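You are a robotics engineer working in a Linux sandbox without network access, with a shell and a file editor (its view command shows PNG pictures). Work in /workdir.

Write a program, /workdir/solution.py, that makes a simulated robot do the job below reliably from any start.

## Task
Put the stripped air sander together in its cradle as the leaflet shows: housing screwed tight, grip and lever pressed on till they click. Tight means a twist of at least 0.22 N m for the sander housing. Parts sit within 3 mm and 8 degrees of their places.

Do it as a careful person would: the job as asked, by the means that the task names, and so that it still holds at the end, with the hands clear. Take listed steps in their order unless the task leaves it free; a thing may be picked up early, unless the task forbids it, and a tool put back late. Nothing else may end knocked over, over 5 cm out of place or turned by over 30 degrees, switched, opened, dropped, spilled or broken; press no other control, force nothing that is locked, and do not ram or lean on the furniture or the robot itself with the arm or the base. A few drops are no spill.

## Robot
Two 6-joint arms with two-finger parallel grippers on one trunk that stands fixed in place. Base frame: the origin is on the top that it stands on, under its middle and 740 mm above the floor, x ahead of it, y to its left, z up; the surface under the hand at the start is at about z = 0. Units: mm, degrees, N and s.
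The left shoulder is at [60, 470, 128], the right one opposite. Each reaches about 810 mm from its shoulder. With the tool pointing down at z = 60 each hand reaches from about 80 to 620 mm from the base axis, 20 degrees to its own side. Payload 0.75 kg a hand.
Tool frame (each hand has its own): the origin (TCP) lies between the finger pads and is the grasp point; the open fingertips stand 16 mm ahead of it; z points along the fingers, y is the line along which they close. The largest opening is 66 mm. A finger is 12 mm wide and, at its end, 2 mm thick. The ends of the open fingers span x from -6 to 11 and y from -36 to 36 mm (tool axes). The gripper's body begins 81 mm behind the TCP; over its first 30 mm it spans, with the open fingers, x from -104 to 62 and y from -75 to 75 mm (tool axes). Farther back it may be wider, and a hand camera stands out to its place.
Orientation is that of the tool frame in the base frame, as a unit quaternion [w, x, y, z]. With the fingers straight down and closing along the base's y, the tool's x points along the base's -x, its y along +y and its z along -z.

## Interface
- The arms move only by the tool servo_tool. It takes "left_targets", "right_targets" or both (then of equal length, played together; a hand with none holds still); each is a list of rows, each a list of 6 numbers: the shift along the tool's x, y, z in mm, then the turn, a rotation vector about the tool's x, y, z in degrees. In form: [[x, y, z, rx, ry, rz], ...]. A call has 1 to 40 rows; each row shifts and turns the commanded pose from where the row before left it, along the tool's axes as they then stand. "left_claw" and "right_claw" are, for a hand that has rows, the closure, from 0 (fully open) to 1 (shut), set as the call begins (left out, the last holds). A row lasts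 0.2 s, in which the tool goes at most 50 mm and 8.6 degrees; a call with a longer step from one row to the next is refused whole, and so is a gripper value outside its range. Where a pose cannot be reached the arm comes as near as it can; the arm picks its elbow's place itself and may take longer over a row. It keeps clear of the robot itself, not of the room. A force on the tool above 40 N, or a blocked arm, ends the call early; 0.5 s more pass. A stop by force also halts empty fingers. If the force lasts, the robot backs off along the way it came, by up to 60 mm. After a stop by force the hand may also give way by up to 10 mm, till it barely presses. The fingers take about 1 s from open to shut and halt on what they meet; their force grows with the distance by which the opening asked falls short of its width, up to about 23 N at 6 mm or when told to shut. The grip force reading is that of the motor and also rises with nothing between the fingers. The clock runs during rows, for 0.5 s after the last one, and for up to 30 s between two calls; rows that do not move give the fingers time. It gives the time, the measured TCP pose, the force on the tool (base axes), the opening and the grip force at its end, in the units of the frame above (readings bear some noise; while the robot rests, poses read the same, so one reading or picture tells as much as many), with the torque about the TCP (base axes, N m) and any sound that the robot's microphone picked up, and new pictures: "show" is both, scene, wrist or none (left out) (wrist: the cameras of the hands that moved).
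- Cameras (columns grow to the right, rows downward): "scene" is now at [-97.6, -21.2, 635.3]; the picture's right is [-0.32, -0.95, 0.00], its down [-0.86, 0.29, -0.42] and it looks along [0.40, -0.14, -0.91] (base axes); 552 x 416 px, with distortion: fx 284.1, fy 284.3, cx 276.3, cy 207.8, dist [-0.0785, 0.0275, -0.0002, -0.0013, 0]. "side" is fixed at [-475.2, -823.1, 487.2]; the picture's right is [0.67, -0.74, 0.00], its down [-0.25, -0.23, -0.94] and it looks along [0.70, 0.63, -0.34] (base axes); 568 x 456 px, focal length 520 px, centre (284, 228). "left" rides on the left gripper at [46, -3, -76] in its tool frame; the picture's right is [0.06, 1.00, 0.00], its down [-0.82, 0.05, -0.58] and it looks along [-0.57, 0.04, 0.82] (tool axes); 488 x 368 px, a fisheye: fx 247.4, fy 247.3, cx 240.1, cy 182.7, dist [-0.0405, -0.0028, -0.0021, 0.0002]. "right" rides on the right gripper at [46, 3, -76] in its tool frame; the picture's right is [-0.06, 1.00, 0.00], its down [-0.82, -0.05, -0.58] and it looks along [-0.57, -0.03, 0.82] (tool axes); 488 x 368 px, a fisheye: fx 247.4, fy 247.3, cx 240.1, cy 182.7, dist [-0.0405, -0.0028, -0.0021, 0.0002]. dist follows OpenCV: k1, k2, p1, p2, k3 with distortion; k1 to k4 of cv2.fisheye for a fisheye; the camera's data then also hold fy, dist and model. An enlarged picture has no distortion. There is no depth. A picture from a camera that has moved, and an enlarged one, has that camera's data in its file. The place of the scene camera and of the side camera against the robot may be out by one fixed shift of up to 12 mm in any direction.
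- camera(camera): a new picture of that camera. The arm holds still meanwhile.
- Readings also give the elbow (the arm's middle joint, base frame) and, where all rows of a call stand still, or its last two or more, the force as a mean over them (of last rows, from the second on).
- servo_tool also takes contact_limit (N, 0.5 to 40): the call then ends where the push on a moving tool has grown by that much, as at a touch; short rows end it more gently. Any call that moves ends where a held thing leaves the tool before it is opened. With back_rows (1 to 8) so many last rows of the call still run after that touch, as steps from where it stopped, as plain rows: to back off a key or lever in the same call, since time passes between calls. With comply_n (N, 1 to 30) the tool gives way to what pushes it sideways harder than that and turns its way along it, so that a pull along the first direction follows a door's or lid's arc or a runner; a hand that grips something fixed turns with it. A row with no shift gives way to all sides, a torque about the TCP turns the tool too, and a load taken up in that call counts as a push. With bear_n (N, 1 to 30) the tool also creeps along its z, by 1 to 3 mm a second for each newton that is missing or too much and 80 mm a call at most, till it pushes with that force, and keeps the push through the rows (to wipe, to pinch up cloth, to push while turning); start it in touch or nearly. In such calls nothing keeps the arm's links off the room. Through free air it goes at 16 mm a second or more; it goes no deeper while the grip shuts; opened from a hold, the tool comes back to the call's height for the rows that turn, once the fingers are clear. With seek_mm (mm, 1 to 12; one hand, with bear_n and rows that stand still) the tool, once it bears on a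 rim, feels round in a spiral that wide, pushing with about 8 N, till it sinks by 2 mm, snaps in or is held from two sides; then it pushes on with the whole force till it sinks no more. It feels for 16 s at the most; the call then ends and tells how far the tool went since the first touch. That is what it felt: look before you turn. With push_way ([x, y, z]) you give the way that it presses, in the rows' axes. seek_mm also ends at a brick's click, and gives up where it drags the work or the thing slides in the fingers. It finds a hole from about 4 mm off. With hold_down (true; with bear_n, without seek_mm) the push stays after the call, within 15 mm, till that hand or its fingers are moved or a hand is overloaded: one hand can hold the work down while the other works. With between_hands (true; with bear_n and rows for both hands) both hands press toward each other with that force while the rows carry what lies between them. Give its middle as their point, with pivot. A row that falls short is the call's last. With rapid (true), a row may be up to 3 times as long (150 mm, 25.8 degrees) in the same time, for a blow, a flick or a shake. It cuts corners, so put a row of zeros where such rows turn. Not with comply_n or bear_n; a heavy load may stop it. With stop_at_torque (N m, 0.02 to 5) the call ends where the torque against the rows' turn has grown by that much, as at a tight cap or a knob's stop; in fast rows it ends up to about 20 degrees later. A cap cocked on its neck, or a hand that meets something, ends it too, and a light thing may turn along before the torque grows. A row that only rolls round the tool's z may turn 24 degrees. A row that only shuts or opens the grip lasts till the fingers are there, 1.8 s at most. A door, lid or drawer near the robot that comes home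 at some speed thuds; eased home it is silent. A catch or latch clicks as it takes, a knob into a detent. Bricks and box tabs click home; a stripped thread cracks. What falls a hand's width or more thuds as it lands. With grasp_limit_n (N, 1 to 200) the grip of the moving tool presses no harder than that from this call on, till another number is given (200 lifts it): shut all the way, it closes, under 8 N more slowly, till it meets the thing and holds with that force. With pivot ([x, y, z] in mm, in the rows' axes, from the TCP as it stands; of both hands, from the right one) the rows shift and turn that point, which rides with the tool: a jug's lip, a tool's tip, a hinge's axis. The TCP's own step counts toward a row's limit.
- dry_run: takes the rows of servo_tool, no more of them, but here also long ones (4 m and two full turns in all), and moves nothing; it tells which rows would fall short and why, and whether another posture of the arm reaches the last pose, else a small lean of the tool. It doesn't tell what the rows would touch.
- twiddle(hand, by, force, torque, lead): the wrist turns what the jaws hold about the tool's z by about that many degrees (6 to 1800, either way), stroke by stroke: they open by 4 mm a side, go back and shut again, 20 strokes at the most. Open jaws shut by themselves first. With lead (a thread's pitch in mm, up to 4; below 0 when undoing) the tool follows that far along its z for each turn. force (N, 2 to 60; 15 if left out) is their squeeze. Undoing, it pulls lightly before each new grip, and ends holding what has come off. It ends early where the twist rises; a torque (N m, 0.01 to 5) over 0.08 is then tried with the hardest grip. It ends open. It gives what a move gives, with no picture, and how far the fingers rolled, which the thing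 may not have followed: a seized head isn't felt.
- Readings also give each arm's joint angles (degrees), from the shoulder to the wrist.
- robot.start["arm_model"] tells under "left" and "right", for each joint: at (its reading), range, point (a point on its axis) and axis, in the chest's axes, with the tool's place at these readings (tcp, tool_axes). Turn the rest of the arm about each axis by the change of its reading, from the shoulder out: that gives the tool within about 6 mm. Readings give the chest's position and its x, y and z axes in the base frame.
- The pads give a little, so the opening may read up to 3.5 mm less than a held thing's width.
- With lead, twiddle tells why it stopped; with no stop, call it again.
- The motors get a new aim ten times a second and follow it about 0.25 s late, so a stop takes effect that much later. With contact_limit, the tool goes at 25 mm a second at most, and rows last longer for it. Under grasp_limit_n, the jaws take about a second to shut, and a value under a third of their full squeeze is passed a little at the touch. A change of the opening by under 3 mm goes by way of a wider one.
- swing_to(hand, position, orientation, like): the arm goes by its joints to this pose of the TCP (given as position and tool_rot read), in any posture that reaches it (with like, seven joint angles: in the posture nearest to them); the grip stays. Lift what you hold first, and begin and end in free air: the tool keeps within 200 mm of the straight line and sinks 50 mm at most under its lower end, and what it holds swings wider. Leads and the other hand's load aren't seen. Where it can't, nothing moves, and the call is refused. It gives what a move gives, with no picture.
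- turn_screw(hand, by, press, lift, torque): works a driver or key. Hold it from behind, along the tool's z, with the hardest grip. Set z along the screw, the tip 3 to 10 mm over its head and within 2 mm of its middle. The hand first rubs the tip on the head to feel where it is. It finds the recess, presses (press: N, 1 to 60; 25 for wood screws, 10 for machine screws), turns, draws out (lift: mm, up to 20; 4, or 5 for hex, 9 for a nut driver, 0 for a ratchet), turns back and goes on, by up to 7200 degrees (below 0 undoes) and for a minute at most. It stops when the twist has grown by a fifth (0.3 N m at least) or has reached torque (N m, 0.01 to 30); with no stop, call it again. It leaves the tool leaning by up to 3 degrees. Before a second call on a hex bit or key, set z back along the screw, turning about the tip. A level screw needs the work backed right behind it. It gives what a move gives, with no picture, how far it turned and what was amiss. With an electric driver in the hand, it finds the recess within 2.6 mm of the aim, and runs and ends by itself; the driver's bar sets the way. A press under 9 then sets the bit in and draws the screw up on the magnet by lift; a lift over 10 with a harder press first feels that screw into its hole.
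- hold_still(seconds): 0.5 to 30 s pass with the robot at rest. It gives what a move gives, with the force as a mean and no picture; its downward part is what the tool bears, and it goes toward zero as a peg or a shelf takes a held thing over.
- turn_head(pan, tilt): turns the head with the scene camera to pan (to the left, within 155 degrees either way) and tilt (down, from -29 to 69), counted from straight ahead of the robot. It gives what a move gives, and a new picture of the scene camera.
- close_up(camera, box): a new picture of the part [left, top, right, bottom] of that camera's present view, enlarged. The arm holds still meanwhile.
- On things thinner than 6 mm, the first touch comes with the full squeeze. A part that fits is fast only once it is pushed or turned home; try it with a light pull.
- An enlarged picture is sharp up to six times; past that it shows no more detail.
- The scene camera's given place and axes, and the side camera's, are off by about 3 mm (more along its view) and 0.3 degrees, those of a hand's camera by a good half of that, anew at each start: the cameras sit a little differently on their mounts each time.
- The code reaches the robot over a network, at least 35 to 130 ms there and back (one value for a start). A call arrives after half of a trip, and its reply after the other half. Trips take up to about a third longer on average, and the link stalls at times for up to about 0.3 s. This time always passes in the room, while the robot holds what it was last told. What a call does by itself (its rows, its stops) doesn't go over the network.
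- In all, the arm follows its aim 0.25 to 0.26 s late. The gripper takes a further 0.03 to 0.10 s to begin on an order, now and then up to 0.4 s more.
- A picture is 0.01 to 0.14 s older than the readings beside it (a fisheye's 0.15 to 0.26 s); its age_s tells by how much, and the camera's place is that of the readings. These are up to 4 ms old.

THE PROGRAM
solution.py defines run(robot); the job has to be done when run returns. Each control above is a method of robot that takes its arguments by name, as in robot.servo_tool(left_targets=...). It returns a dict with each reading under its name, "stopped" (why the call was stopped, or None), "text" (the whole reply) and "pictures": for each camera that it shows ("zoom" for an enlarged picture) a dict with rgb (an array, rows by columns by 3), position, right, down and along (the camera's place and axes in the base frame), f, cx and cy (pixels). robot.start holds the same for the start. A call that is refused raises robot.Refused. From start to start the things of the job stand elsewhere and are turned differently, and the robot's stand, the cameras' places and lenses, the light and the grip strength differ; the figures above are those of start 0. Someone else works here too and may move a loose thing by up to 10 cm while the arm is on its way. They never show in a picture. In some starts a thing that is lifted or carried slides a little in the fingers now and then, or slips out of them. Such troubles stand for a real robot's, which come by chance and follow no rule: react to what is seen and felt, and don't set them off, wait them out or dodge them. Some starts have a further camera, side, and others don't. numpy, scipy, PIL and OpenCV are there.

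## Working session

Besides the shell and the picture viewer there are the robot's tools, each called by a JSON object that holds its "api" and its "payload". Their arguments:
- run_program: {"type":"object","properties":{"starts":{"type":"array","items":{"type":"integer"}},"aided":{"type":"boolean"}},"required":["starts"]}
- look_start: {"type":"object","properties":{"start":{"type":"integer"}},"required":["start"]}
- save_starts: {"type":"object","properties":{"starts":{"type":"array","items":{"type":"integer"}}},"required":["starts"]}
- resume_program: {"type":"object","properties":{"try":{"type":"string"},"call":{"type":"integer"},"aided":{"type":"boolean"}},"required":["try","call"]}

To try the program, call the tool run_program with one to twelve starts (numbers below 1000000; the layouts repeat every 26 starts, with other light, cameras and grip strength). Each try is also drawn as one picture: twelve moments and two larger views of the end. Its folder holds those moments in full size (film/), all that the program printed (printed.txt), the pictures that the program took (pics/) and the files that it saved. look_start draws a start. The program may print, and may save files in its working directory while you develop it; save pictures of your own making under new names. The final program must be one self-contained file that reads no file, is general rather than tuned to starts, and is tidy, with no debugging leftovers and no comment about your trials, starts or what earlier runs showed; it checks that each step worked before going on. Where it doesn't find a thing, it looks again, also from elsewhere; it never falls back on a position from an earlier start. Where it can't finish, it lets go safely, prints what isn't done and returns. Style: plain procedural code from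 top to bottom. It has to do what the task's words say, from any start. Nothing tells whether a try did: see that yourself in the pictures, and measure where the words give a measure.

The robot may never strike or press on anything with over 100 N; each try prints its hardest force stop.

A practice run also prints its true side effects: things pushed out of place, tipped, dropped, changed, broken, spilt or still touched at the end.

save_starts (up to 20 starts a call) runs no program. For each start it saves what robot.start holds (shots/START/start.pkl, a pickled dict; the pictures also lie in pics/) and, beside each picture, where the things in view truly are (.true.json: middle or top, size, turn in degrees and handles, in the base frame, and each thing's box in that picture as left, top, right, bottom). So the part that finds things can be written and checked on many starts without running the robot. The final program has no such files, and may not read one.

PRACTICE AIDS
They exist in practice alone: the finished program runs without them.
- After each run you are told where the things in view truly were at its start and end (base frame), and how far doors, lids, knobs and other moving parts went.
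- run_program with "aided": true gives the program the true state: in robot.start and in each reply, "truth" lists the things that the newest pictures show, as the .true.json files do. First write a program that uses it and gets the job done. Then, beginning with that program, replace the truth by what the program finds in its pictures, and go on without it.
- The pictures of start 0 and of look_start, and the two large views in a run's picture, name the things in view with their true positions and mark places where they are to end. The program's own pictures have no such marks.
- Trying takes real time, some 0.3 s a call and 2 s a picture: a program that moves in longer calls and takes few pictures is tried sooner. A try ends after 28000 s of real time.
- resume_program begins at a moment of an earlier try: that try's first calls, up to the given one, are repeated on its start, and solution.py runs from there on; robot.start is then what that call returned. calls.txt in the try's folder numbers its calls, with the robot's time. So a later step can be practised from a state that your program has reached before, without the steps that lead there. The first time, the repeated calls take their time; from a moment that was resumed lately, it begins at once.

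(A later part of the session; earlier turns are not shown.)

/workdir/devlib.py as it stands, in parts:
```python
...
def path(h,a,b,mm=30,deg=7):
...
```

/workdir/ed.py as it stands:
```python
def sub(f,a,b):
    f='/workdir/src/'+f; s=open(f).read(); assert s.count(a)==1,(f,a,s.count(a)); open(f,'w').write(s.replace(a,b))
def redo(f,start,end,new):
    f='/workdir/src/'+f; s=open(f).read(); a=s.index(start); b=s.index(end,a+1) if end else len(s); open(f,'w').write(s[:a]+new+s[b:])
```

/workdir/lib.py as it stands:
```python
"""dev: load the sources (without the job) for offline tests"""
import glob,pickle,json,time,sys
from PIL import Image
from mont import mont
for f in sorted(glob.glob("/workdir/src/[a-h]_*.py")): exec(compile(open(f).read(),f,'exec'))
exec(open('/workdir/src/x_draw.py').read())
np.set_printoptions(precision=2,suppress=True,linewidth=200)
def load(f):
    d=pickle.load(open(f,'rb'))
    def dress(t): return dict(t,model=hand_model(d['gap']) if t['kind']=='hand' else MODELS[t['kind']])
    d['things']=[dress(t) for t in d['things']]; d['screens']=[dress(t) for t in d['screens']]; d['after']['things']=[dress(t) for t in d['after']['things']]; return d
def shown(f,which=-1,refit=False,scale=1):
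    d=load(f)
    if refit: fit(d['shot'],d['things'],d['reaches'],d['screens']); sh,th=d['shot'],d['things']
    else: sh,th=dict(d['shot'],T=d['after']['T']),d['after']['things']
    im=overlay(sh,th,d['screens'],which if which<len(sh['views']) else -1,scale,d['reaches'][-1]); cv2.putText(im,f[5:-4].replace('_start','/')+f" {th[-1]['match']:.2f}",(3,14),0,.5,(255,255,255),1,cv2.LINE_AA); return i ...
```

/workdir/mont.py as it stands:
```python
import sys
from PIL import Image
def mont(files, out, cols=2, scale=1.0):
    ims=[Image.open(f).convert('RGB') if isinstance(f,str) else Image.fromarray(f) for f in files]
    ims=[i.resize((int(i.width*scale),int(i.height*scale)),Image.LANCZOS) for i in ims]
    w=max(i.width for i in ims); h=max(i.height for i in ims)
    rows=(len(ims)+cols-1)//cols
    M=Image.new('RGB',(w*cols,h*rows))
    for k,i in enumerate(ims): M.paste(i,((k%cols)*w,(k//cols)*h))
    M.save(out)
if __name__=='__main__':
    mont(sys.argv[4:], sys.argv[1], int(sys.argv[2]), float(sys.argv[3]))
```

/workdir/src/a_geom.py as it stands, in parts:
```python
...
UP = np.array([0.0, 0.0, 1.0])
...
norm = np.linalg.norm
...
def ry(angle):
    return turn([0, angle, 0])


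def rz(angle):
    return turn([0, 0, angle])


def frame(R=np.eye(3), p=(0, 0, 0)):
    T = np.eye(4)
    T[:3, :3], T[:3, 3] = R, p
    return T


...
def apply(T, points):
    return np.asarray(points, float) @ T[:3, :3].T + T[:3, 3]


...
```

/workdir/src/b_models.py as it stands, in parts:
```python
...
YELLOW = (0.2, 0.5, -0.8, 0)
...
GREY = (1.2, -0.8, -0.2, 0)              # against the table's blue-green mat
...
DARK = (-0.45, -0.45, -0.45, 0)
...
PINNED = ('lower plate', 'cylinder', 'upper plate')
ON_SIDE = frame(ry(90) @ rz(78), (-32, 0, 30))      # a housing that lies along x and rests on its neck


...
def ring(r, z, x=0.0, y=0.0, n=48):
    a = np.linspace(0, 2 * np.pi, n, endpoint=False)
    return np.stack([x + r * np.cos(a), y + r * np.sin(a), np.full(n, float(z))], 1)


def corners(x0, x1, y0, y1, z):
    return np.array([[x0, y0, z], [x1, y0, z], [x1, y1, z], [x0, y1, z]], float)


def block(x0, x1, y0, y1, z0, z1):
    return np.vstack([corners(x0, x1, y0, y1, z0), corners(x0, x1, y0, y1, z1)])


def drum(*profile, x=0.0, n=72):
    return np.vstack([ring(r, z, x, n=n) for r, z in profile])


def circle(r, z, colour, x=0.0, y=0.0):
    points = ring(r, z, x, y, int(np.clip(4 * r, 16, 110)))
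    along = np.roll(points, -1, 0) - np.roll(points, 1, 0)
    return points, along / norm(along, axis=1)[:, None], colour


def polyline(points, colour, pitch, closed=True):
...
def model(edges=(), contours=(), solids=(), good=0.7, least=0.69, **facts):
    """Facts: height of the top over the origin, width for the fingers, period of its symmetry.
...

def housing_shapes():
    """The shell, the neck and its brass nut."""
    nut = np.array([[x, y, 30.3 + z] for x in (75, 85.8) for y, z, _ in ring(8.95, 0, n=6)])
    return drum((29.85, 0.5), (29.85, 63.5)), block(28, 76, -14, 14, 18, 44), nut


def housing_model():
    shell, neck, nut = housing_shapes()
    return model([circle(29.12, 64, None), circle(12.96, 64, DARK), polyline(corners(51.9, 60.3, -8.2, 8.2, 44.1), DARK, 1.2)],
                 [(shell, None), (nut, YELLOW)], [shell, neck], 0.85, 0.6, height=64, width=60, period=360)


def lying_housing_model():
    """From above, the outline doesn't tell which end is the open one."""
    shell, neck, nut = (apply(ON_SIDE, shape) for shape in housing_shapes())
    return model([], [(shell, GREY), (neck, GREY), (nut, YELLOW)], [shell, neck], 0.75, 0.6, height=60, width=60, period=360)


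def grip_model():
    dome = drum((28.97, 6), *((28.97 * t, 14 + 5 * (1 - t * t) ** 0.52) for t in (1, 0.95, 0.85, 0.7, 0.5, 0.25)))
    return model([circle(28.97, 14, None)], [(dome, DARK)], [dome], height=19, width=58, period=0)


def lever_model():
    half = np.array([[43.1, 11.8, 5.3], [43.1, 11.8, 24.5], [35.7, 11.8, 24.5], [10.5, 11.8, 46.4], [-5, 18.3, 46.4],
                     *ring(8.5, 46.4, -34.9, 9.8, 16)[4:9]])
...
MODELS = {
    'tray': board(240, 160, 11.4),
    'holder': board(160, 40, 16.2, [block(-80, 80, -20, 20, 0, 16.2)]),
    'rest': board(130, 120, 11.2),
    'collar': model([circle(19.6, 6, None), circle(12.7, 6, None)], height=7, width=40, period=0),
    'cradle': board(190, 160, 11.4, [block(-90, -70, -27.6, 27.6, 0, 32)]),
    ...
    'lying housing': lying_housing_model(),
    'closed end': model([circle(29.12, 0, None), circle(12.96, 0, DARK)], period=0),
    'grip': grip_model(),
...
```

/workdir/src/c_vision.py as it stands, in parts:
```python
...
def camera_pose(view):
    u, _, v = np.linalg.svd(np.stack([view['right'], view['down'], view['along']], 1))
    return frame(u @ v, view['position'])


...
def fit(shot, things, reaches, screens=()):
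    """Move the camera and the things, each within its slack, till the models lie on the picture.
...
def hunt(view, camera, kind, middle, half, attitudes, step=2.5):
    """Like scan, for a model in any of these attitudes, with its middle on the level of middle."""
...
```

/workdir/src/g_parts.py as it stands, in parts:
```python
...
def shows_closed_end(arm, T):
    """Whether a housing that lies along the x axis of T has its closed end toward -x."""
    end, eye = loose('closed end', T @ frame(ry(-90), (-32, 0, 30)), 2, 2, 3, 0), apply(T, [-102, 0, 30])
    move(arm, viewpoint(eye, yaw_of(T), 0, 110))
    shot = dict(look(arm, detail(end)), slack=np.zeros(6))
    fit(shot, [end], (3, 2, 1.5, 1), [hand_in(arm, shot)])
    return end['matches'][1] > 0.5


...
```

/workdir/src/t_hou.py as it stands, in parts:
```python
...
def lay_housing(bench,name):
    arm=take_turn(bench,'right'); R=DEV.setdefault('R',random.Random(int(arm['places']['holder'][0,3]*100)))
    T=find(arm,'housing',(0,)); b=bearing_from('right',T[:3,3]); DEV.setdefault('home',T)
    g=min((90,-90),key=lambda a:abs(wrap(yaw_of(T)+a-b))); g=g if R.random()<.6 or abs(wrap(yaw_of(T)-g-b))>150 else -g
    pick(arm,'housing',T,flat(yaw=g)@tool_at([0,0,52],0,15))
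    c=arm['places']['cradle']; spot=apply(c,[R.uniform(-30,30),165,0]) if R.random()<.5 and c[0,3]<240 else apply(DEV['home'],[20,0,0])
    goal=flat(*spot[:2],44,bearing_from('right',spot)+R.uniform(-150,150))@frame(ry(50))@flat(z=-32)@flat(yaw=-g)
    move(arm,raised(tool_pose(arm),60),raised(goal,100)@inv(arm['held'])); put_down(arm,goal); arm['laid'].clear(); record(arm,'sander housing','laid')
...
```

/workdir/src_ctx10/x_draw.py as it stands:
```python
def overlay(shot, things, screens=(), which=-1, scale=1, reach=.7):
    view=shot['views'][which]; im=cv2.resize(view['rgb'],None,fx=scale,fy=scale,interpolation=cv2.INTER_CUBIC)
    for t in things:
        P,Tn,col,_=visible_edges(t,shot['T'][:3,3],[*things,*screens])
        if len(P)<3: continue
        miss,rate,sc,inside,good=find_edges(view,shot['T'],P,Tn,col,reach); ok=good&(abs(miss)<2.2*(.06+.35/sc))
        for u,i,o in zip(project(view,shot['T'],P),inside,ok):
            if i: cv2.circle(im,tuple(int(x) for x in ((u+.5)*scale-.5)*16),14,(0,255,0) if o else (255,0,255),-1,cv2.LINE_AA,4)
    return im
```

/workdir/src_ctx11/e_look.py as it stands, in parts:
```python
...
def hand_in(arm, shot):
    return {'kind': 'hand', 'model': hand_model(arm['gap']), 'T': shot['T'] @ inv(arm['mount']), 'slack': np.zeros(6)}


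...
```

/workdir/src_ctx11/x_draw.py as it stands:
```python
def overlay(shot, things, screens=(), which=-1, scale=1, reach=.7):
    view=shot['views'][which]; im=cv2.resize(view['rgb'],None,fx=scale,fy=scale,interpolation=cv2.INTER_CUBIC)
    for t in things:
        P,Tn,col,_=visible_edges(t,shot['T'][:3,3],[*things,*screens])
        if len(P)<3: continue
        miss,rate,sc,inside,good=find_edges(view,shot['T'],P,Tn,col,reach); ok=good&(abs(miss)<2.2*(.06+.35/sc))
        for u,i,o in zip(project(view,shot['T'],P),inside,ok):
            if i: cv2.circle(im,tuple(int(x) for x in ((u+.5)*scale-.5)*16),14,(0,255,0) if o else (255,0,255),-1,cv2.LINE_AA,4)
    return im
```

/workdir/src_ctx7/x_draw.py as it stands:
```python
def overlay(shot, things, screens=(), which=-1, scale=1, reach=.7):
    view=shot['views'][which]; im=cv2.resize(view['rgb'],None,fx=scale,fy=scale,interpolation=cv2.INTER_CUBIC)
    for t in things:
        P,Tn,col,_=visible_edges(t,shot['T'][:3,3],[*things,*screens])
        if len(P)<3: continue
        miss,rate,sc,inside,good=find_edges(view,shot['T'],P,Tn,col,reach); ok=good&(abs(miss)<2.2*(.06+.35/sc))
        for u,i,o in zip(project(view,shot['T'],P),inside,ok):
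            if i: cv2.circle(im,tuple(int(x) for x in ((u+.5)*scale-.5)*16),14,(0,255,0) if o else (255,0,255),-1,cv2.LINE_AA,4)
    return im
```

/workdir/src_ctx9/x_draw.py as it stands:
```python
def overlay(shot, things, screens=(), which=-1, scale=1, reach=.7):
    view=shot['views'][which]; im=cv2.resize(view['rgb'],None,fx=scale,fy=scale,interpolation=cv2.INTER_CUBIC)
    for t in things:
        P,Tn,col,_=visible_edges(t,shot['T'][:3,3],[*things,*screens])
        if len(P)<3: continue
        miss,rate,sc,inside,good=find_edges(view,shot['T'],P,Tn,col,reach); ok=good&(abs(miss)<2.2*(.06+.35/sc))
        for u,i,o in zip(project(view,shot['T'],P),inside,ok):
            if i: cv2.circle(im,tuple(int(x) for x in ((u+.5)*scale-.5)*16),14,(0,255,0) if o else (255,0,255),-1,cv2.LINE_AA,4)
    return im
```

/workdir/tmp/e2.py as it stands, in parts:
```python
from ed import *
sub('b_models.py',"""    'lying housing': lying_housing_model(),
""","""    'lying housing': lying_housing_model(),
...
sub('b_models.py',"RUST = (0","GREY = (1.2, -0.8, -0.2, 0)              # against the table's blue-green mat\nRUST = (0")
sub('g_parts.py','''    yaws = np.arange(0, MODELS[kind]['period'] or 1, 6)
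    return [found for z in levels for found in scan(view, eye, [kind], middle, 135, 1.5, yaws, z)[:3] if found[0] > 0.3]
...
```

View /workdir/tmp/b.png

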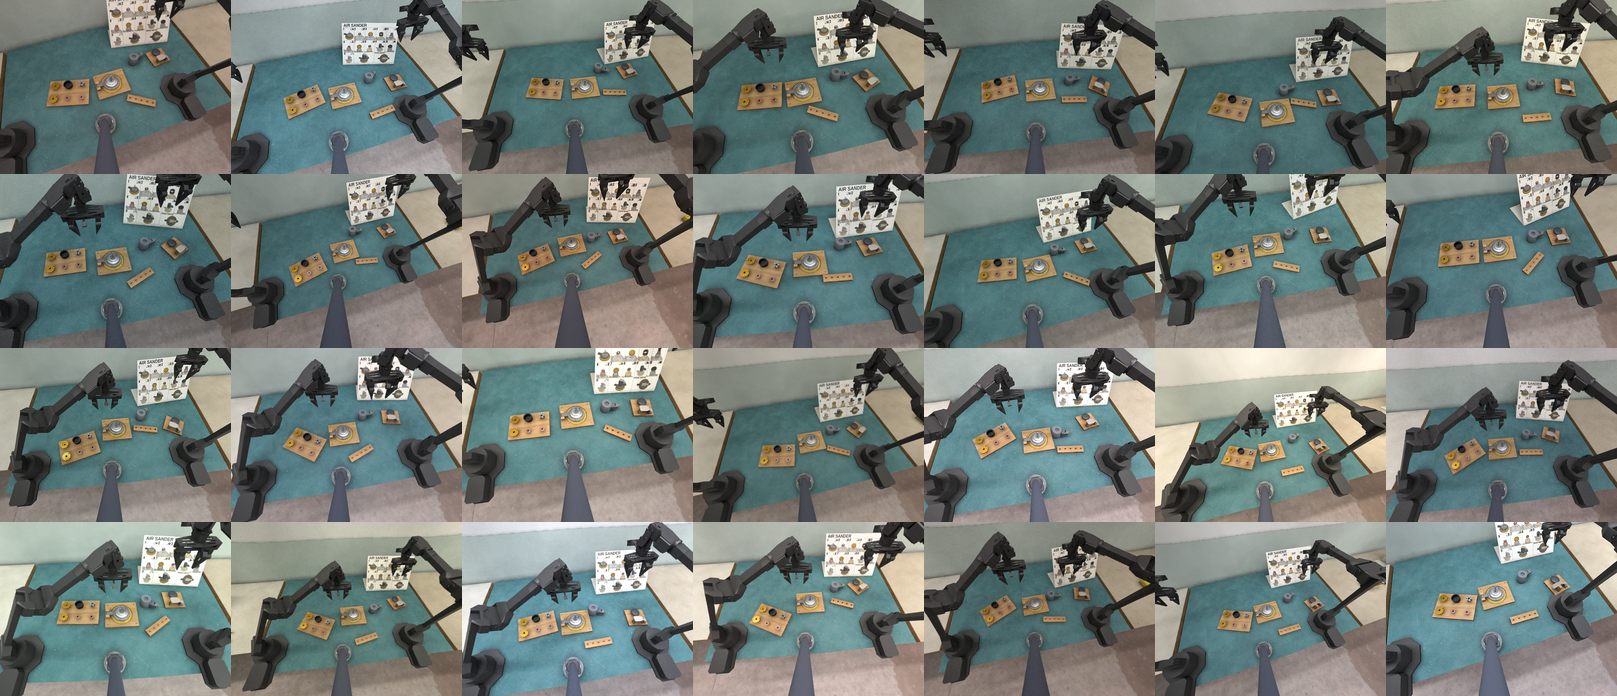

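{"api": "run_program", "payload": {"starts": [0,16,2], "aided": true}}

```text
start 0: the program ran to its end; ended at 151 s after 106 calls; force stops 0; side effects: none; picture: runs/053_start0/film.png
truly, at the start (base frame, mm): ball bearing middle [185.0, 88.0, 22.0], turned -105.0 degrees; ball bearing middle [205.0, 165.0, 22.0], turned -105.0 degrees; bronze end plate middle [226.0, 242.0, 23.0], turned -75.0 degrees; motor cylinder middle [283.0, 145.0, 29.0], turned -80.0 degrees; slotted rotor middle [262.0, 67.0, 29.0], turned -95.0 degrees; bronze end plate middle [303.0, 222.0, 23.0], turned -145.0 degrees; rotor vane middle [94.0, -171.0, 21.0], turned -122.0 degrees; sander housing middle [336.0, -309.0, 32.0], turned -68.0 degrees; palm grip middle [340.0, -458.0, 24.0], turned -84.0 degrees; paddle lever middle [272.0, -464.0, 36.0], turned -84.0 degrees; lever rest middle [310.0, -461.0, 28.0], turned -84.0 degrees; leaflet middle [550.0, -410.0, 133.0], turned -100.0 degrees; sander foot middle [220.0, -87.0, 47.0], turned -90.0 degrees; vane holder middle [60.0, -225.0, 9.0], turned -122.0 degrees
truly, at the end (base frame, mm): ball bearing middle [185.0, 88.0, 22.0], turned -105.0 degrees; ball bearing middle [205.0, 165.0, 22.0], turned -105.0 degrees; bronze end plate middle [226.0, 242.0, 23.0], turned -75.0 degrees; motor cylinder middle [283.0, 145.0, 29.0], turned -80.0 degrees; slotted rotor middle [262.0, 67.0, 29.0], turned -95.0 degrees; bronze end plate middle [303.0, 222.0, 23.0], turned -145.0 degrees; rotor vane middle [94.0, -171.0, 21.0], turned -122.0 degrees; rotor vane middle [77.0, -198.0, 21.0], turned -122.0 degrees; rotor vane middle [60.0, -225.0, 21.0], turned -122.0 degrees; rotor vane middle [43.0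, -252.0, 21.0], turned -122.0 degrees; sander housing middle [339.0, -276.0, 24.0], turned 74.0 degrees; palm grip middle [340.0, -458.0, 24.0], turned -84.0 degrees; paddle lever middle [272.0, -464.0, 36.0], turned -84.0 degrees; lever rest middle [310.0, -461.0, 28.0], turned -84.0 degrees; leaflet middle [550.0, -410.0, 133.0], turned -100.0 degrees; motor parts board middle [244.0, 155.0, 9.0], turned -105.0 degrees
                                                                                                                                                                                                                                                                                                                                                                                                                                                                                                                                                                                                                                                                                                                                                                                                                                                                                                                                                                                                                                                                                                                                                                                                                                                                                                                                                                                                                                                                                                                                                                                                                                                                                                                                                                                                                                                                                                                                                                                                                                                      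                                                                                                                                                                                                                                                                                                                                                   
real 257 | laid ([339, -276, 24], 74, 90) | end ([339, -276, 24], 74, 90) | FAILED RuntimeError('enough') [('try_step', 1781), ('try_step', 1702), ('try_step', 1654), ('limited', 1700)]

start 16: the program ran to its end; ended at 333 s after 214 calls; force stops 0; side effects: none; picture: runs/053_start16/film.png
truly, at the start (base frame, mm): ball bearing middle [201.0, 152.0, 22.0], turned -92.0 degrees; ball bearing middle [203.0, 232.0, 22.0], turned -92.0 degrees; bronze end plate middle [205.0, 312.0, 23.0], turned -62.0 degrees; motor cylinder middle [283.0, 230.0, 29.0], turned -67.0 degrees; slotted rotor middle [281.0, 150.0, 29.0], turned -82.0 degrees; bronze end plate middle [285.0, 310.0, 23.0], turned -132.0 degrees; rotor vane middle [154.0, -213.0, 21.0], turned -123.0 degrees; rotor vane middle [137.0, -240.0, 21.0], turned -123.0 degrees; rotor vane middle [119.0, -267.0, 21.0], turned -123.0 degrees; rotor vane middle [102.0, -294.0, 21.0], turned -123.0 degrees; sander housing middle [289.0, -261.0, 32.0], turned -92.0 degrees; palm grip middle [297.0, -473.0, 24.0], turned -97.0 degrees; paddle lever middle [230.0, -464.0, 36.0], turned -97.0 degrees; leaflet middle [499.0, -407.0, 133.0], turned -93.0 degrees; lever rest middle [267.0, -470.0, 28.0], turned -97.0 degrees; motor parts board middle [243.0, 231.0, 9.0], turned -92.0 degrees
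truly, at the end (base frame, mm): ball bearing middle [201.0, 152.0, 22.0], turned -92.0 degrees; ball bearing middle [203.0, 232.0, 22.0], turned -92.0 degrees; bronze end plate middle [205.0, 312.0, 23.0], turned -62.0 degrees; motor cylinder middle [283.0, 230.0, 29.0], turned -67.0 degrees; slotted rotor middle [281.0, 150.0, 29.0], turned -82.0 degrees; bronze end plate middle [285.0, 310.0, 23.0], turned -132.0 degrees; rotor vane middle [154.0, -213.0, 21.0], turned -123.0 degrees; rotor vane middle [137.0, -240.0, 21.0], turned -123.0 degrees; rotor vane middle [119.0, -267.0, 21.0], turned -123.0 degrees; rotor vane middle [102.0, -294.0, 21.0], turned -123.0 degrees; rotor vane middle [85.0, -321.0, 21.0], turned -123.0 degrees; sander housing middle [285.0, -228.0, 24.0], turned 99.0 degrees; palm grip middle [297.0, -473.0, 24.0], turned -97.0 degrees; paddle lever middle [230.0, -464.0, 36.0], turned -97.0 degrees; lever rest middle [267.0, -470.0, 28.0], turned -97.0 degrees; leaflet middle [499.0, -407.0, 133.0], turned -93.0 degrees
                                                                                                                                                                                                                                                                                                                                                                                                                                                                                                                                                                                                                                                                                                                                                                                                                                                                                                                                                                                                                                                                                                                                                                                                                                                                                                                                                                                     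                                                                                                                                                                                                                                                                                                                                                                                                                                                                                                                                                                                                                                                                                                                                                                                                                                                                                                                                                                                                                  
real 551 | lay c57: the housing is no longer where it was | laid ([318, -241, 24], -4, 90) | end ([310, -283, 32], -36, 0) | laid ([285, -228, 24], 99, 90) | end ([285, -228, 24], 99, 90)

start 2: the program ran to its end; ended at 154 s after 106 calls; force stops 0; side effects: none; picture: runs/053_start2/film.png
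truly, at the start (base frame, mm): ball bearing middle [243.0, 101.0, 22.0], turned -101.0 degrees; ball bearing middle [258.0, 180.0, 22.0], turned -101.0 degrees; bronze end plate middle [273.0, 258.0, 23.0], turned -71.0 degrees; motor cylinder middle [337.0, 165.0, 29.0], turned -76.0 degrees; slotted rotor middle [322.0, 86.0, 29.0], turned -91.0 degrees; bronze end plate middle [352.0, 243.0, 23.0], turned -141.0 degrees; rotor vane middle [210.0, -234.0, 21.0], turned -99.0 degrees; rotor vane middle [205.0, -266.0, 21.0], turned -99.0 degrees; rotor vane middle [201.0, -298.0, 21.0], turned -99.0 degrees; rotor vane middle [196.0, -329.0, 21.0], turned -99.0 degrees; rotor vane middle [191.0, -361.0, 21.0], turned -99.0 degrees; sander housing middle [397.0, -249.0, 32.0], turned -112.0 degrees; palm grip middle [404.0, -448.0, 24.0], turned -78.0 degrees; paddle lever middle [338.0, -461.0, 36.0], turned -78.0 degrees; lever rest middle [375.0, -454.0, 28.0], turned -78.0 degrees; leaflet middle [583.0, -495.0, 133.0], turned -83.0 degrees
truly, at the end (base frame, mm): ball bearing middle [243.0, 101.0, 22.0], turned -101.0 degrees; ball bearing middle [258.0, 180.0, 22.0], turned -101.0 degrees; bronze end plate middle [273.0, 258.0, 23.0], turned -71.0 degrees; motor cylinder middle [337.0, 165.0, 29.0], turned -76.0 degrees; slotted rotor middle [322.0, 86.0, 29.0], turned -91.0 degrees; bronze end plate middle [352.0, 243.0, 23.0], turned -141.0 degrees; rotor vane middle [210.0, -234.0, 21.0], turned -99.0 degrees; rotor vane middle [205.0, -266.0, 21.0], turned -99.0 degrees; rotor vane middle [201.0, -298.0, 21.0], turned -99.0 degrees; rotor vane middle [196.0, -329.0, 21.0], turned -99.0 degrees; rotor vane middle [191.0, -361.0, 21.0], turned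 -99.0 degrees; sander housing middle [427.0, -221.0, 24.0], turned 61.0 degrees; palm grip middle [404.0, -448.0, 24.0], turned -78.0 degrees; paddle lever middle [338.0, -461.0, 36.0], turned -78.0 degrees; lever rest middle [375.0, -454.0, 28.0], turned -78.0 degrees; leaflet middle [583.0, -495.0, 133.0], turned -83.0 degrees
                                                                                                                                                                                                                                                                                                                                                                                                                                                                                                                                                                                                                                                                                                                                                                                                                                                                                                                                                                                                                                                                                                                                                                                                                                                                                                                                                                                                                                                                                                                                                                                                                                                                                                                                                                                                                                                                                                                                                                                                                                                                                                                                                    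                                                                                                                                                                                                       
real 255 | laid ([427, -221, 24], 61, 90) | the lying housing is no longer where it was | end ([427, -221, 24], 61, 90) | FAILED RuntimeError('enough') [('try_step', 1781), ('try_step', 1702), ('try_step', 1654), ('limited', 1700)]
```

```bash
cd /workdir && for s in 0 16 2; do grep -h "lyinghousing\|closedend\|put_down\|stood\|<servo\|take_hold" runs/053_start$s/printed.txt | cut -c1-130 | awk '!/lyinghousing/ || / m0\.[4-9]/'; echo; done; cat > tmp/lh2.py <<'E'
from lib import *
fs=[]
for s in (0,16,2):
    seen={}
    for f in sorted(glob.glob(f'runs/053_start{s}/f*_lyinghousing.pkl')+glob.glob(f'runs/053_start{s}/f*_closedend.pkl')):
        d=load(f); m=d['after']['things'][-1]['match']
        if d['call'] not in seen or m>seen[d['call']][0]: seen[d['call']]=(m,f)
    fs+=[f for m,f in seen.values() if m>.36 or 'closed' in f]
mont([shown(f) for f in fs],'tmp/a.png',4,.9); print(fs)
E
PYTHONPATH=$PYTHONPATH:. python3 tmp/lh2.py
```

```text
   take_hold c65 59.6
   put_down q [ 56.82  -2.54 120.62 -38.08  72.74 -68.2 ]
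   [f018_lyinghousing c94]  lying housing m0.58/307 [-0.01 -0.07 -0.04  0.    0.    1.8 ]
   [f019_lyinghousing c94]  lying housing m0.59/307 [-2.83  0.69 -0.06  0.    0.   -4.13]
   [f020_lyinghousing c94]  lying housing m0.51/307 [ 5.1  -1.82 -0.08  0.    0.    6.21]
stood False

   take_hold c84 59.7
   put_down q [ 52.49  21.71  87.66 -15.4  103.84 -19.1 ]
   [f030_lyinghousing c116]  lying housing m0.70/308 [-0.64 -1.32  0.11  0.    0.    1.1 ]
   [f031_closedend c119]  closed end m0.40/161 [ 1.15 -0.46  1.86  0.38 -0.01 -0.  ]
   [f032_lyinghousing c122]  lying housing m0.55/288 [-0.76 -0.16 -0.35  0.    0.   -0.45]
   [f033_lyinghousing c122]  lying housing m0.65/287 [-1.35 -2.69  2.22 -3.88  0.91 -0.17]
   [f035_lyinghousing c122]  lying housing m0.65/287 [ -1.36  -2.71   2.24  -3.91 -13.07   0.31]
   [f036_lyinghousing c122]  lying housing m0.65/287 [-1.35 -2.77  2.23 10.02  0.89 -0.26]
   [f037_lyinghousing c122]  lying housing m0.65/287 [-1.33 -2.72  2.2  -3.88 14.88 -0.64]
   [f038_lyinghousing c122]  lying housing m0.64/287 [-1.26 -3.   -9.75 -3.91  0.92 -0.16]
   [f040_lyinghousing c122]  lying housing m0.65/287 [ -1.28  -3.03  -9.72  -3.95 -13.05   0.32]
   [f041_lyinghousing c122]  lying housing m0.64/287 [-1.28 -3.07 -9.73 10.    0.92 -0.26]
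   [f042_lyinghousing c122]  lying housing m0.65/287 [-1.26 -2.98 -9.74 -3.85 14.91 -0.64]
   take_hold c133 59.3
   put_down q [ 42.88 -26.43 162.54  -6.3  -18.89  -0.3 ]
stood True
   <servo_tool c149> | right hand out of reach, approached as far as the arm can: row 5 (row 5: the arm can't take that pose from 
   take_hold c173 59.7
   put_down q [ 70.69  -9.5  129.17 -44.48  63.44 -78.  ]
   [f045_lyinghousing c202]  lying housing m0.56/308 [ 0.1  -1.04 -0.04  0.    0.    0.7 ]
   [f046_lyinghousing c202]  lying housing m0.59/308 [-2.78 -1.45 -0.05  0.    0.   -5.25]
   [f047_lyinghousing c202]  lying housing m0.60/308 [ 5.47 -0.87 -0.01  0.    0.    6.7 ]
stood False

   take_hold c64 59.7
   put_down q [ 54.1   17.28  94.34 -33.19  79.94 -63.8 ]
   [f018_lyinghousing c94]  lying housing m0.63/303 [-1.55 -0.31  0.05  0.    0.   -0.42]
   [f019_closedend c97]  closed end m0.52/161 [-0.52 -1.01 -0.5   0.44  0.46  0.  ]
   [f020_lyinghousing c100]  lying housing m0.48/288 [-0.22 -1.3  -0.17  0.    0.    0.31]
   [f021_lyinghousing c100]  lying housing m0.61/286 [ 1.7  -2.66  1.98 -2.43 -2.58  0.7 ]
   [f022_lyinghousing c100]  lying housing m0.62/286 [  1.64  -2.61   1.96 -16.36  -2.57   0.37]
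   [f023_lyinghousing c100]  lying housing m0.62/286 [  1.65  -2.63   1.98  -2.31 -16.5    0.99]
   [f024_lyinghousing c100]  lying housing m0.61/285 [ 1.7  -2.68  2.05 11.52 -2.47  1.01]
   [f025_lyinghousing c100]  lying housing m0.61/287 [ 1.77 -2.72  2.03 -2.57 11.33  0.4 ]
   [f026_lyinghousing c100]  lying housing m0.62/286 [ 1.99 -2.58 -9.95 -2.45 -2.55  0.69]
   [f030_lyinghousing c100]  lying housing m0.61/285 [ 2.05 -2.61 -9.96 -2.56 11.37  0.42]

['runs/053_start0/f019_lyinghousing.pkl', 'runs/053_start16/f030_lyinghousing.pkl', 'runs/053_start16/f031_closedend.pkl', 'runs/053_start16/f033_lyinghousing.pkl', 'runs/053_start16/f047_lyinghousing.pkl', 'runs/053_start2/f018_lyinghousing.pkl', 'runs/053_start2/f019_closedend.pkl', 'runs/053_start2/f022_lyinghousing.pkl']
```

View /workdir/tmp/a.png

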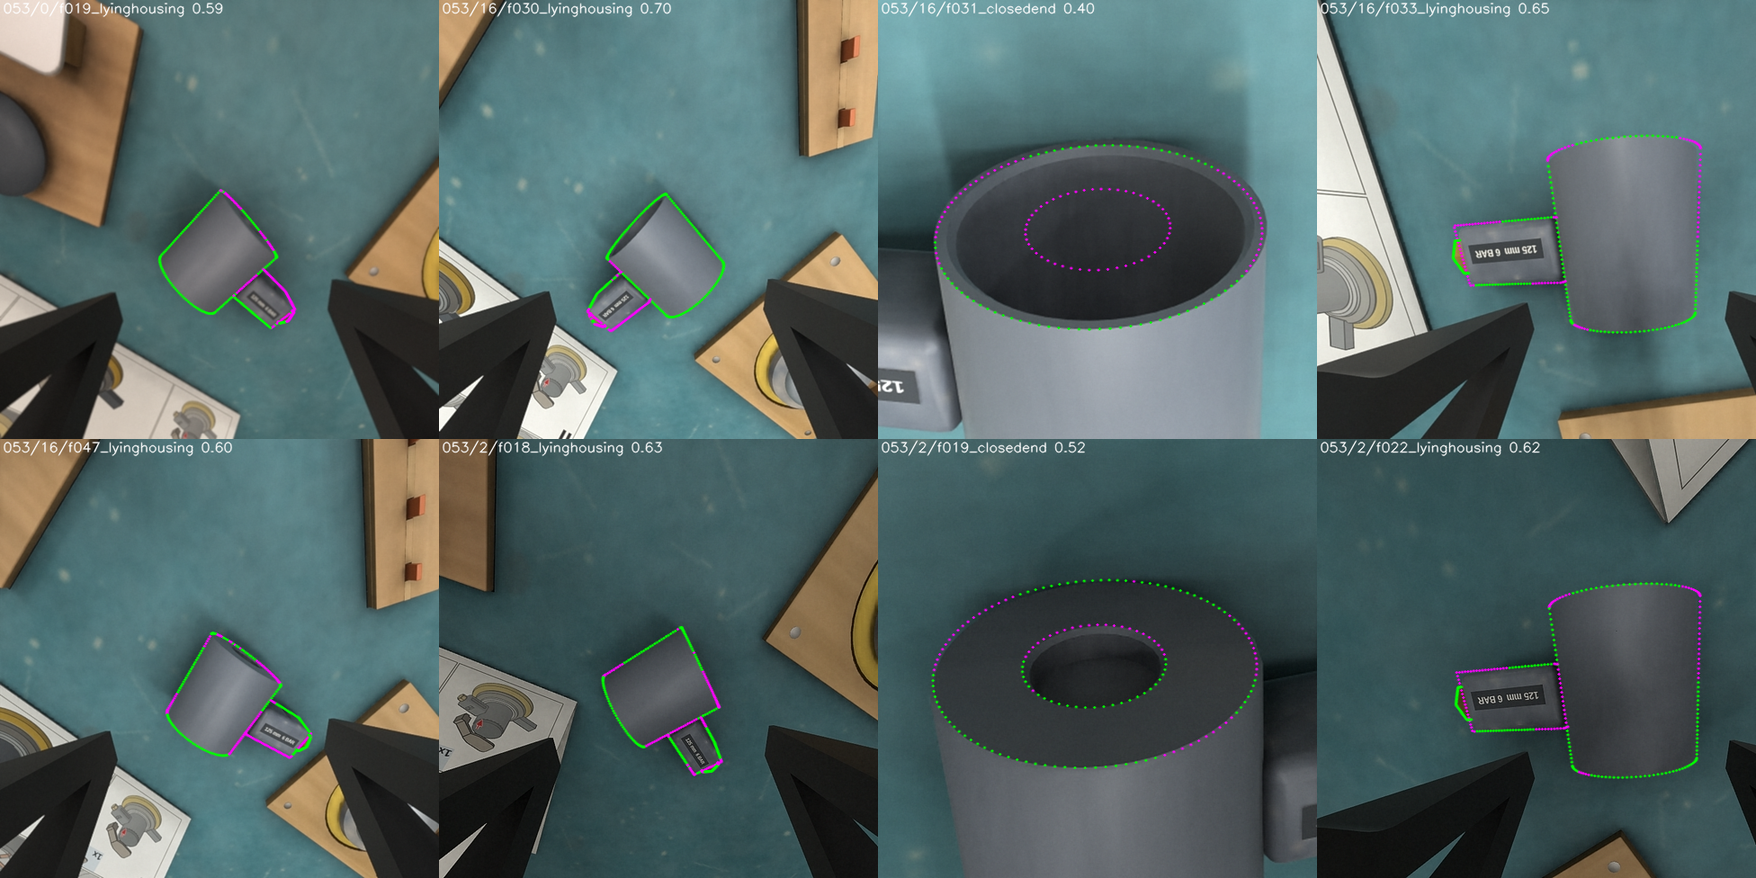

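```bash
cd /workdir && cat > tmp/lh3.py <<'E'
from lib import *
fs=['runs/053_start0/f019_lyinghousing.pkl', 'runs/053_start16/f030_lyinghousing.pkl','runs/053_start16/f032_lyinghousing.pkl', 'runs/053_start16/f047_lyinghousing.pkl', 'runs/053_start2/f018_lyinghousing.pkl','runs/053_start2/f020_lyinghousing.pkl']
D=[load(f) for f in fs]
def mk(p,col=GREY):
    droop,r,e,w,z0,z1,x1,c,dz=p
    S=frame(ry(90)@rz(90-droop),(-32,0,30+dz))
    shell=drum((r-e,0),(r,e),(r,64-e),(r-e,64)); neck=np.vstack([block(20,x1-c,-w+c,w-c,z0,z1),block(20,x1-c,-w,w,z0+c,z1-c),block(20,x1,-w+c,w-c,z0+c,z1-c)])
    shell,neck,nut=(apply(S,s) for s in (shell,neck,housing_shapes()[2]))
    return model([],[(shell,col),(neck,col),(nut,YELLOW)],[shell,neck],.75,.6,height=60,width=60,period=360)
def score(p,col=GREY,show=False):
    M=mk(p,col); r=[]; ims=[]
    for d in D:
        t=dict(d['after']['things'][-1],model=M,slack=np.array([3,3,1.5,0,0,6.])); t['T']=t['T'].copy(); t['T'][2,3]=0; sh=dict(d['shot']); fit(sh,[t],(2,1.5,1,.7) if len(d['reaches'])==5 else (2,1,.6,.4),d['screens']); r.append(t['match'])
        if show: ims.append(overlay(sh,[t],d['screens'],-1,1,.5)); print(t['matches'][:3],t['T'][2,3].round(1))
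    if show: mont(ims,'tmp/a.png',3,1)
    return np.array(r)
p=np.array([14,30,.6,14,18,44,76,2.5,0.]); st=np.array([1.5,.2,.3,1,.7,.7,1,1,.5])
print(score(p),score(p,None)); best=score(p).mean()
for it in range(3):
    for k in range(len(p)-1):
        for s in (1,-1):
            while True:
                q=p.copy(); q[k]+=s*st[k]; 
                if q[2]<.1 or q[7]<.3: break
                v=score(q).mean()
                if v>best+.002: best,p=v,q
                else: break
    print(p,best,flush=True); st*=.7
print(score(p,None)); print(score(p,show=True))
E
time PYTHONPATH=$PYTHONPATH:. python3 tmp/lh3.py; grep -h "out of reach" runs/053_start16/printed.txt | cut -c1-400; grep -n "c14[0-9]\|c15[0-9]" runs/053_start16/printed.txt | cut -c1-200
```

```text
[0.57 0.73 0.48 0.64 0.61 0.52] [0.68 0.67 0.5  0.58 0.7  0.57]
[12.5 29.8  0.6 15.  19.4 45.4 76.   2.5  0. ] 0.7603909338279271
[13.55 29.8   0.81 15.   19.4  45.4  77.4   2.5   0.  ] 0.8024877590080558
[13.55 29.8   0.66 15.   19.4  45.4  77.4   2.5   0.  ] 0.8055306137194972
[0.75 0.82 0.87 0.7  0.78 0.78]
[0.8  0.68 0.3 ] -0.9
[1.   0.84 0.39] 0.6
[1.   0.83 0.34] 1.1
[0.92 0.77 0.28] 0.7
[0.92 0.76 0.32] 0.6
[0.99 0.83 0.32] 0.8
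[0.68 0.88 0.85 0.77 0.8  0.85]
   <servo_tool c149> | right hand out of reach, approached as far as the arm can: row 5 (row 5: the arm can't take that pose from this posture; short by 20.0 mm and 1.0 degrees)
57:   settle c141 True [-1.9 -2.2 -1.4] [-0.8  0.7  2. ] [ 0.7 -0.5  0.8] [-0.6  0.7  0.4] [ 0.1 -0.6  1.3] [-0.2  1.  -0.1]
58:   lower to 31.8 c145 True [ 0.7 -0.2  9.1] [ 2.  -2.5  5.1] [ 2.1 -2.5  1.5] [ 1.2 -1.8 -0.9] [-0.6  0.7 -0.4] F [-0.6, 1.1, 2.5]
61:   <servo_tool c149> | right hand out of reach, approached as far as the arm can: row 5 (row 5: the arm can't take that pose from this posture; short by 20.0 mm and 1.0 degrees)
real	0m8.173s
user	0m8.245s
sys	0m0.080s
```

View /workdir/tmp/a.png

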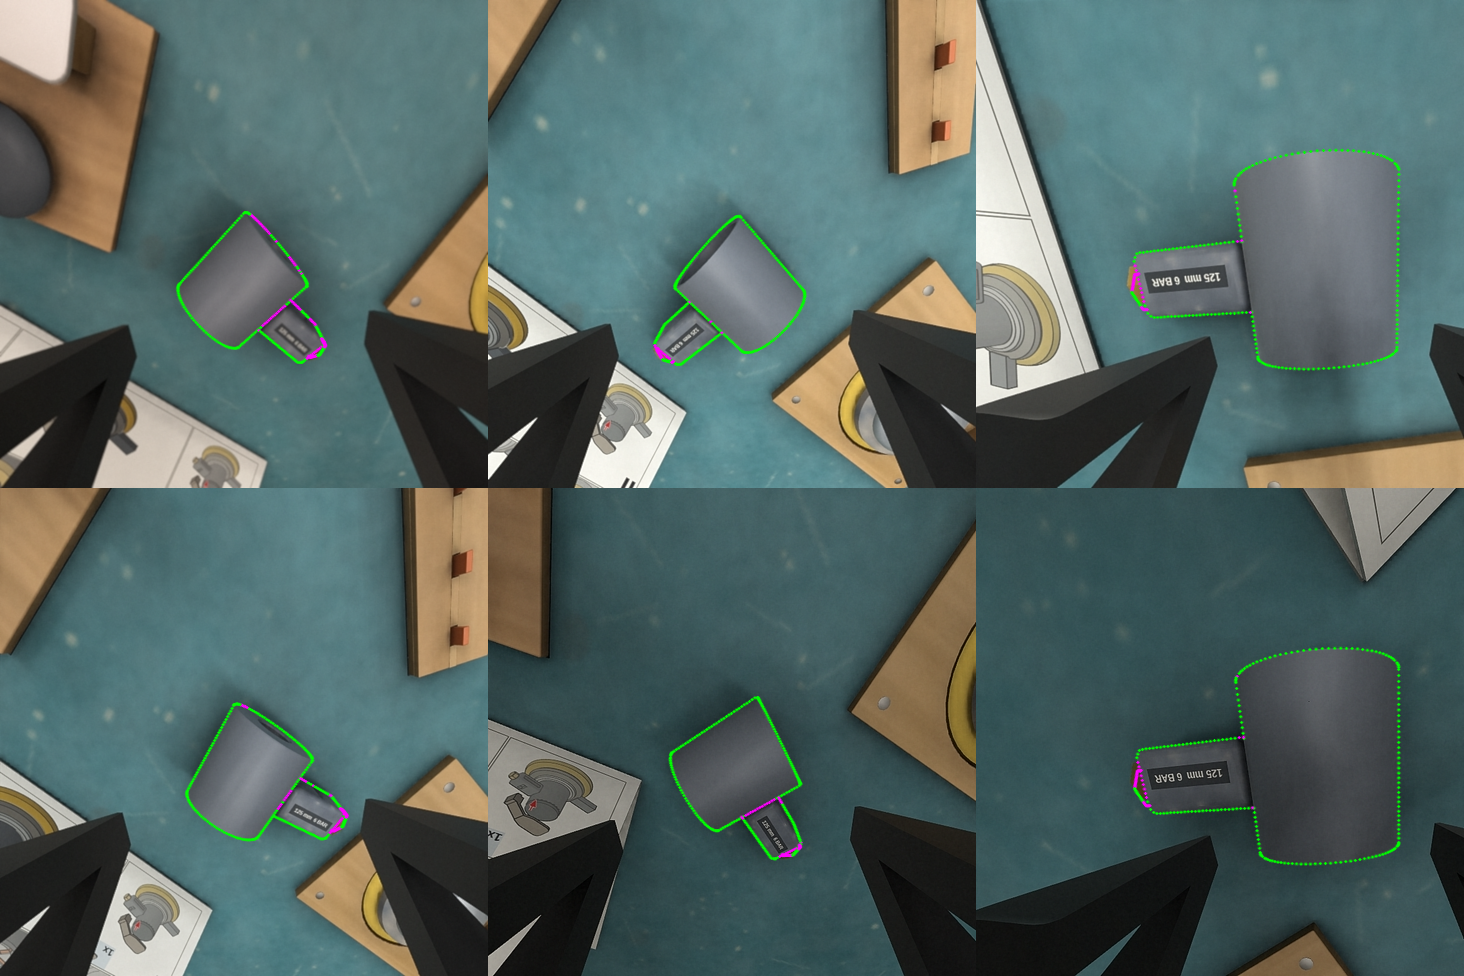

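```bash
cd /workdir && cat > tmp/lh4.py <<'E'
from lib import *
import os
def view(p):
    d=json.load(open(p+'.json')); d={k:(np.array(v) if isinstance(v,list) and k!='dist' else v) for k,v in d.items()}; d['rgb']=np.array(Image.open(p+'.png').convert('RGB')); return d
sets=[]
for run,truths in (('050_start190',[(380,-88)]),('053_start0',[(339,-276)]),('053_start16',[None,(318,-241),(285,-228)]),('053_start2',[(427,-221)])):
    P=f'runs/{run}/pics/'; ns=[int(os.path.basename(f)[:3]) for f in sorted(glob.glob(P+'*_scene.png'))]
    ns=[n for n in ns if all(os.path.exists(P+f'{n+k:03d}_zoom.png') for k in range(1,9))]
    if run.startswith('050'): ns=[528]
    print(run,ns)
    for n in ns: sets.append((run,n,camera_pose(view(P+f'{n:03d}_scene')),[view(P+f'{n+k:03d}_zoom') for k in range(1,9)]))
def mk(c1,c2,nutted):
    shell=drum((29.8,-31.6),(29.8,31.6)); neck=np.vstack([block(20,75,-12.5,12.5,-13,13),block(20,75,-15,15,-10.5,10.5),block(20,77.4,-12.5,12.5,-10.5,10.5)])
    nut=housing_shapes()[2]-[0,0,30.3]
    shell,neck,nut=(apply(frame(ry(90)@rz(76.5),30*UP),s) for s in (shell,neck,nut))
    return model([],[(shell,c1),(neck,c2)]+[(nut,YELLOW)]*nutted,[shell,neck],.75,.6,height=60,width=60,period=360)
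kind='lying housing'
D=[load(f) for f in ['runs/053_start0/f019_lyinghousing.pkl', 'runs/053_start16/f030_lyinghousing.pkl','runs/053_start16/f032_lyinghousing.pkl', 'runs/053_start16/f047_lyinghousing.pkl', 'runs/053_start2/f018_lyinghousing.pkl','runs/053_start2/f020_lyinghousing.pkl']]
for name,a in (('grey',(GREY,GREY,0)),('grey nut',(GREY,GREY,1)),('none',(None,None,0)),('none nut',(None,None,1)),('mix',(None,GREY,0))):
    MODELS[kind]=M=mk(*a); row=[]
    for run,n,eye,zs in sets:
        found=[]
        for z,(x,y) in zip(zs,itertools.product((110, 350), (-500, -260, -20, 220))): found+=hunt(z,eye,kind,np.array([x,y,30.]),135,map(rz,range(0,360,12)))[:3]
        found.sort(key=lambda p:-p[0]); b=found[0]; o=[s for s,T in found if norm(T[:2,3]-b[1][:2,3])>70][0]; row.append(f"{b[1][:2,3].round()} {b[0]:.2f}/{o:.2f}")
    r=[]
    for d in D:
        t=dict(d['after']['things'][-1],model=M,slack=np.array([3,3,.3,0,0,6.])); t['T']=t['T'].copy(); t['T'][2,3]=0; sh=dict(d['shot']); fit(sh,[t],(2,1.5,1,.7) if len(d['reaches'])==5 else (2,1,.6,.4),d['screens']); r.append(t['match'])
    print(name,*row,np.array(r),flush=True)
E
time PYTHONPATH=$PYTHONPATH:. python3 tmp/lh4.py
```

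```text
050_start190 [528]
053_start0 []
053_start16 [127, 180, 223]
053_start2 []
grey [375. -89.] 0.59/0.59 [ 286. -242.] 0.69/0.63 [210.   9.] 0.63/0.60 [210.   9.] 0.63/0.61 [0.69 0.94 0.71 0.78 0.81 0.77]
grey nut [376. -88.] 0.56/0.52 [ 287. -245.] 0.70/0.53 [208.   7.] 0.53/0.52 [ 280. -258.] 0.59/0.53 [0.69 0.84 0.61 0.71 0.73 0.67]
none [ 311. -450.] 0.45/0.44 [ 286. -242.] 0.52/0.51 [215.   4.] 0.51/0.45 [ 278. -254.] 0.52/0.51 [0.74 0.9  0.69 0.73 0.85 0.74]
none nut [ 450. -580.] 0.46/0.45 [ 287. -245.] 0.50/0.47 [215.   5.] 0.47/0.45 [ 278. -255.] 0.48/0.47 [0.74 0.79 0.6  0.7  0.74 0.64]
mix [155. -29.] 0.50/0.48 [ 286. -242.] 0.59/0.51 [183. 296.] 0.51/0.50 [ 280. -254.] 0.57/0.51 [0.73 0.88 0.71 0.75 0.84 0.75]
real	0m26.238s
user	0m26.184s
sys	0m0.200s
```

```bash
cd /workdir && cat > tmp/e3.py <<'E'
from ed import *
redo('b_models.py','def housing_shapes():','def grip_model','''def housing_model():
    shell = drum((29.85, 0.5), (29.85, 63.5))
    nut = np.array([[x, y, 30.3 + z] for x in (75, 85.8) for y, z, _ in ring(8.95, 0, n=6)])
    return model([circle(29.12, 64, None), circle(12.96, 64, DARK), polyline(corners(51.9, 60.3, -8.2, 8.2, 44.1), DARK, 1.2)],
                 [(shell, None), (nut, YELLOW)], [shell, block(28, 76, -14, 14, 18, 44)], 0.85, 0.6,
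                 height=64, width=60, period=360)


def lying_housing_model():
    """It lies along x and rests on its neck; its outline doesn't tell which end is the open one."""
    shell = drum((29.8, -31.6), (29.8, 31.6))
    neck = np.vstack([block(20, 77.4, -12.5, 12.5, -10.5, 10.5), block(20, 75, -12.5, 12.5, -13, 13),
                      block(20, 75, -15, 15, -10.5, 10.5)])
    nut = np.array([[x, y, z] for x in (76, 86) for y, z, _ in ring(8.95, 0, n=6)])
    shell, neck, nut = (apply(frame(ry(90) @ rz(76.5), 30 * UP), shape) for shape in (shell, neck, nut))
    return model([], [(shell, GREY), (neck, GREY), (nut, YELLOW)], [shell, neck], least=0.52, height=60, width=60, period=360)


''')
sub('b_models.py',"ON_SIDE = frame(ry(90) @ rz(78), (-32, 0, 30))      # a housing that lies along x and rests on its neck\n","")
sub('b_models.py',"model([circle(29.12, 0, None), circle(12.96, 0, DARK)], period=0)","model([circle(29.5, 0, None), circle(12.5, 0, DARK)], period=0)")
sub('g_parts.py',"""    fit(shot, [end], (3, 2, 1.5, 1), [hand_in(arm, shot)])
    return end['matches'][1] > 0.5""","""    fit(shot, [end], (3, 2, 1.5, 1), [hand_in(arm, shot)])
    return end['matches'][1] > 0.3""")
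E
PYTHONPATH=$PYTHONPATH:. python3 tmp/e3.py; cat > tmp/lh5.py <<'E'
from lib import *
for f in ['runs/053_start0/f019_lyinghousing.pkl', 'runs/053_start16/f030_lyinghousing.pkl','runs/053_start16/f032_lyinghousing.pkl', 'runs/053_start16/f047_lyinghousing.pkl', 'runs/053_start2/f018_lyinghousing.pkl','runs/053_start2/f020_lyinghousing.pkl','runs/053_start16/f031_closedend.pkl','runs/053_start2/f019_closedend.pkl']:
    d=load(f); fit(d['shot'],d['things'],d['reaches'],d['screens']); t=d['things'][0]; print(f[5:],round(t['match'],2),t['matches'][:3])
E
PYTHONPATH=$PYTHONPATH:. python3 tmp/lh5.py; sed -i "s/+R.uniform(-150,150))/+R.uniform(-165,165))/; s/int(arm\['places'\]\['holder'\]\[0,3\]\*100)/int(arm['places']['holder'][0,3]*1000)/" src/t_hou.py; python3 build.py src/t_hou.py
```

```text
053_start0/f019_lyinghousing.pkl 0.7 [0.74 0.58 0.76]
053_start16/f030_lyinghousing.pkl 0.87 [1.   0.82 0.41]
053_start16/f032_lyinghousing.pkl 0.74 [0.85 0.71 0.39]
053_start16/f047_lyinghousing.pkl 0.76 [0.77 0.79 0.62]
053_start2/f018_lyinghousing.pkl 0.73 [0.84 0.78 0.08]
053_start2/f020_lyinghousing.pkl 0.78 [0.93 0.65 0.42]
053_start16/f031_closedend.pkl 0.47 [0.69 0.   0.  ]
053_start2/f019_closedend.pkl 0.54 [0.64 0.32 0.  ]
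1794 lines
```

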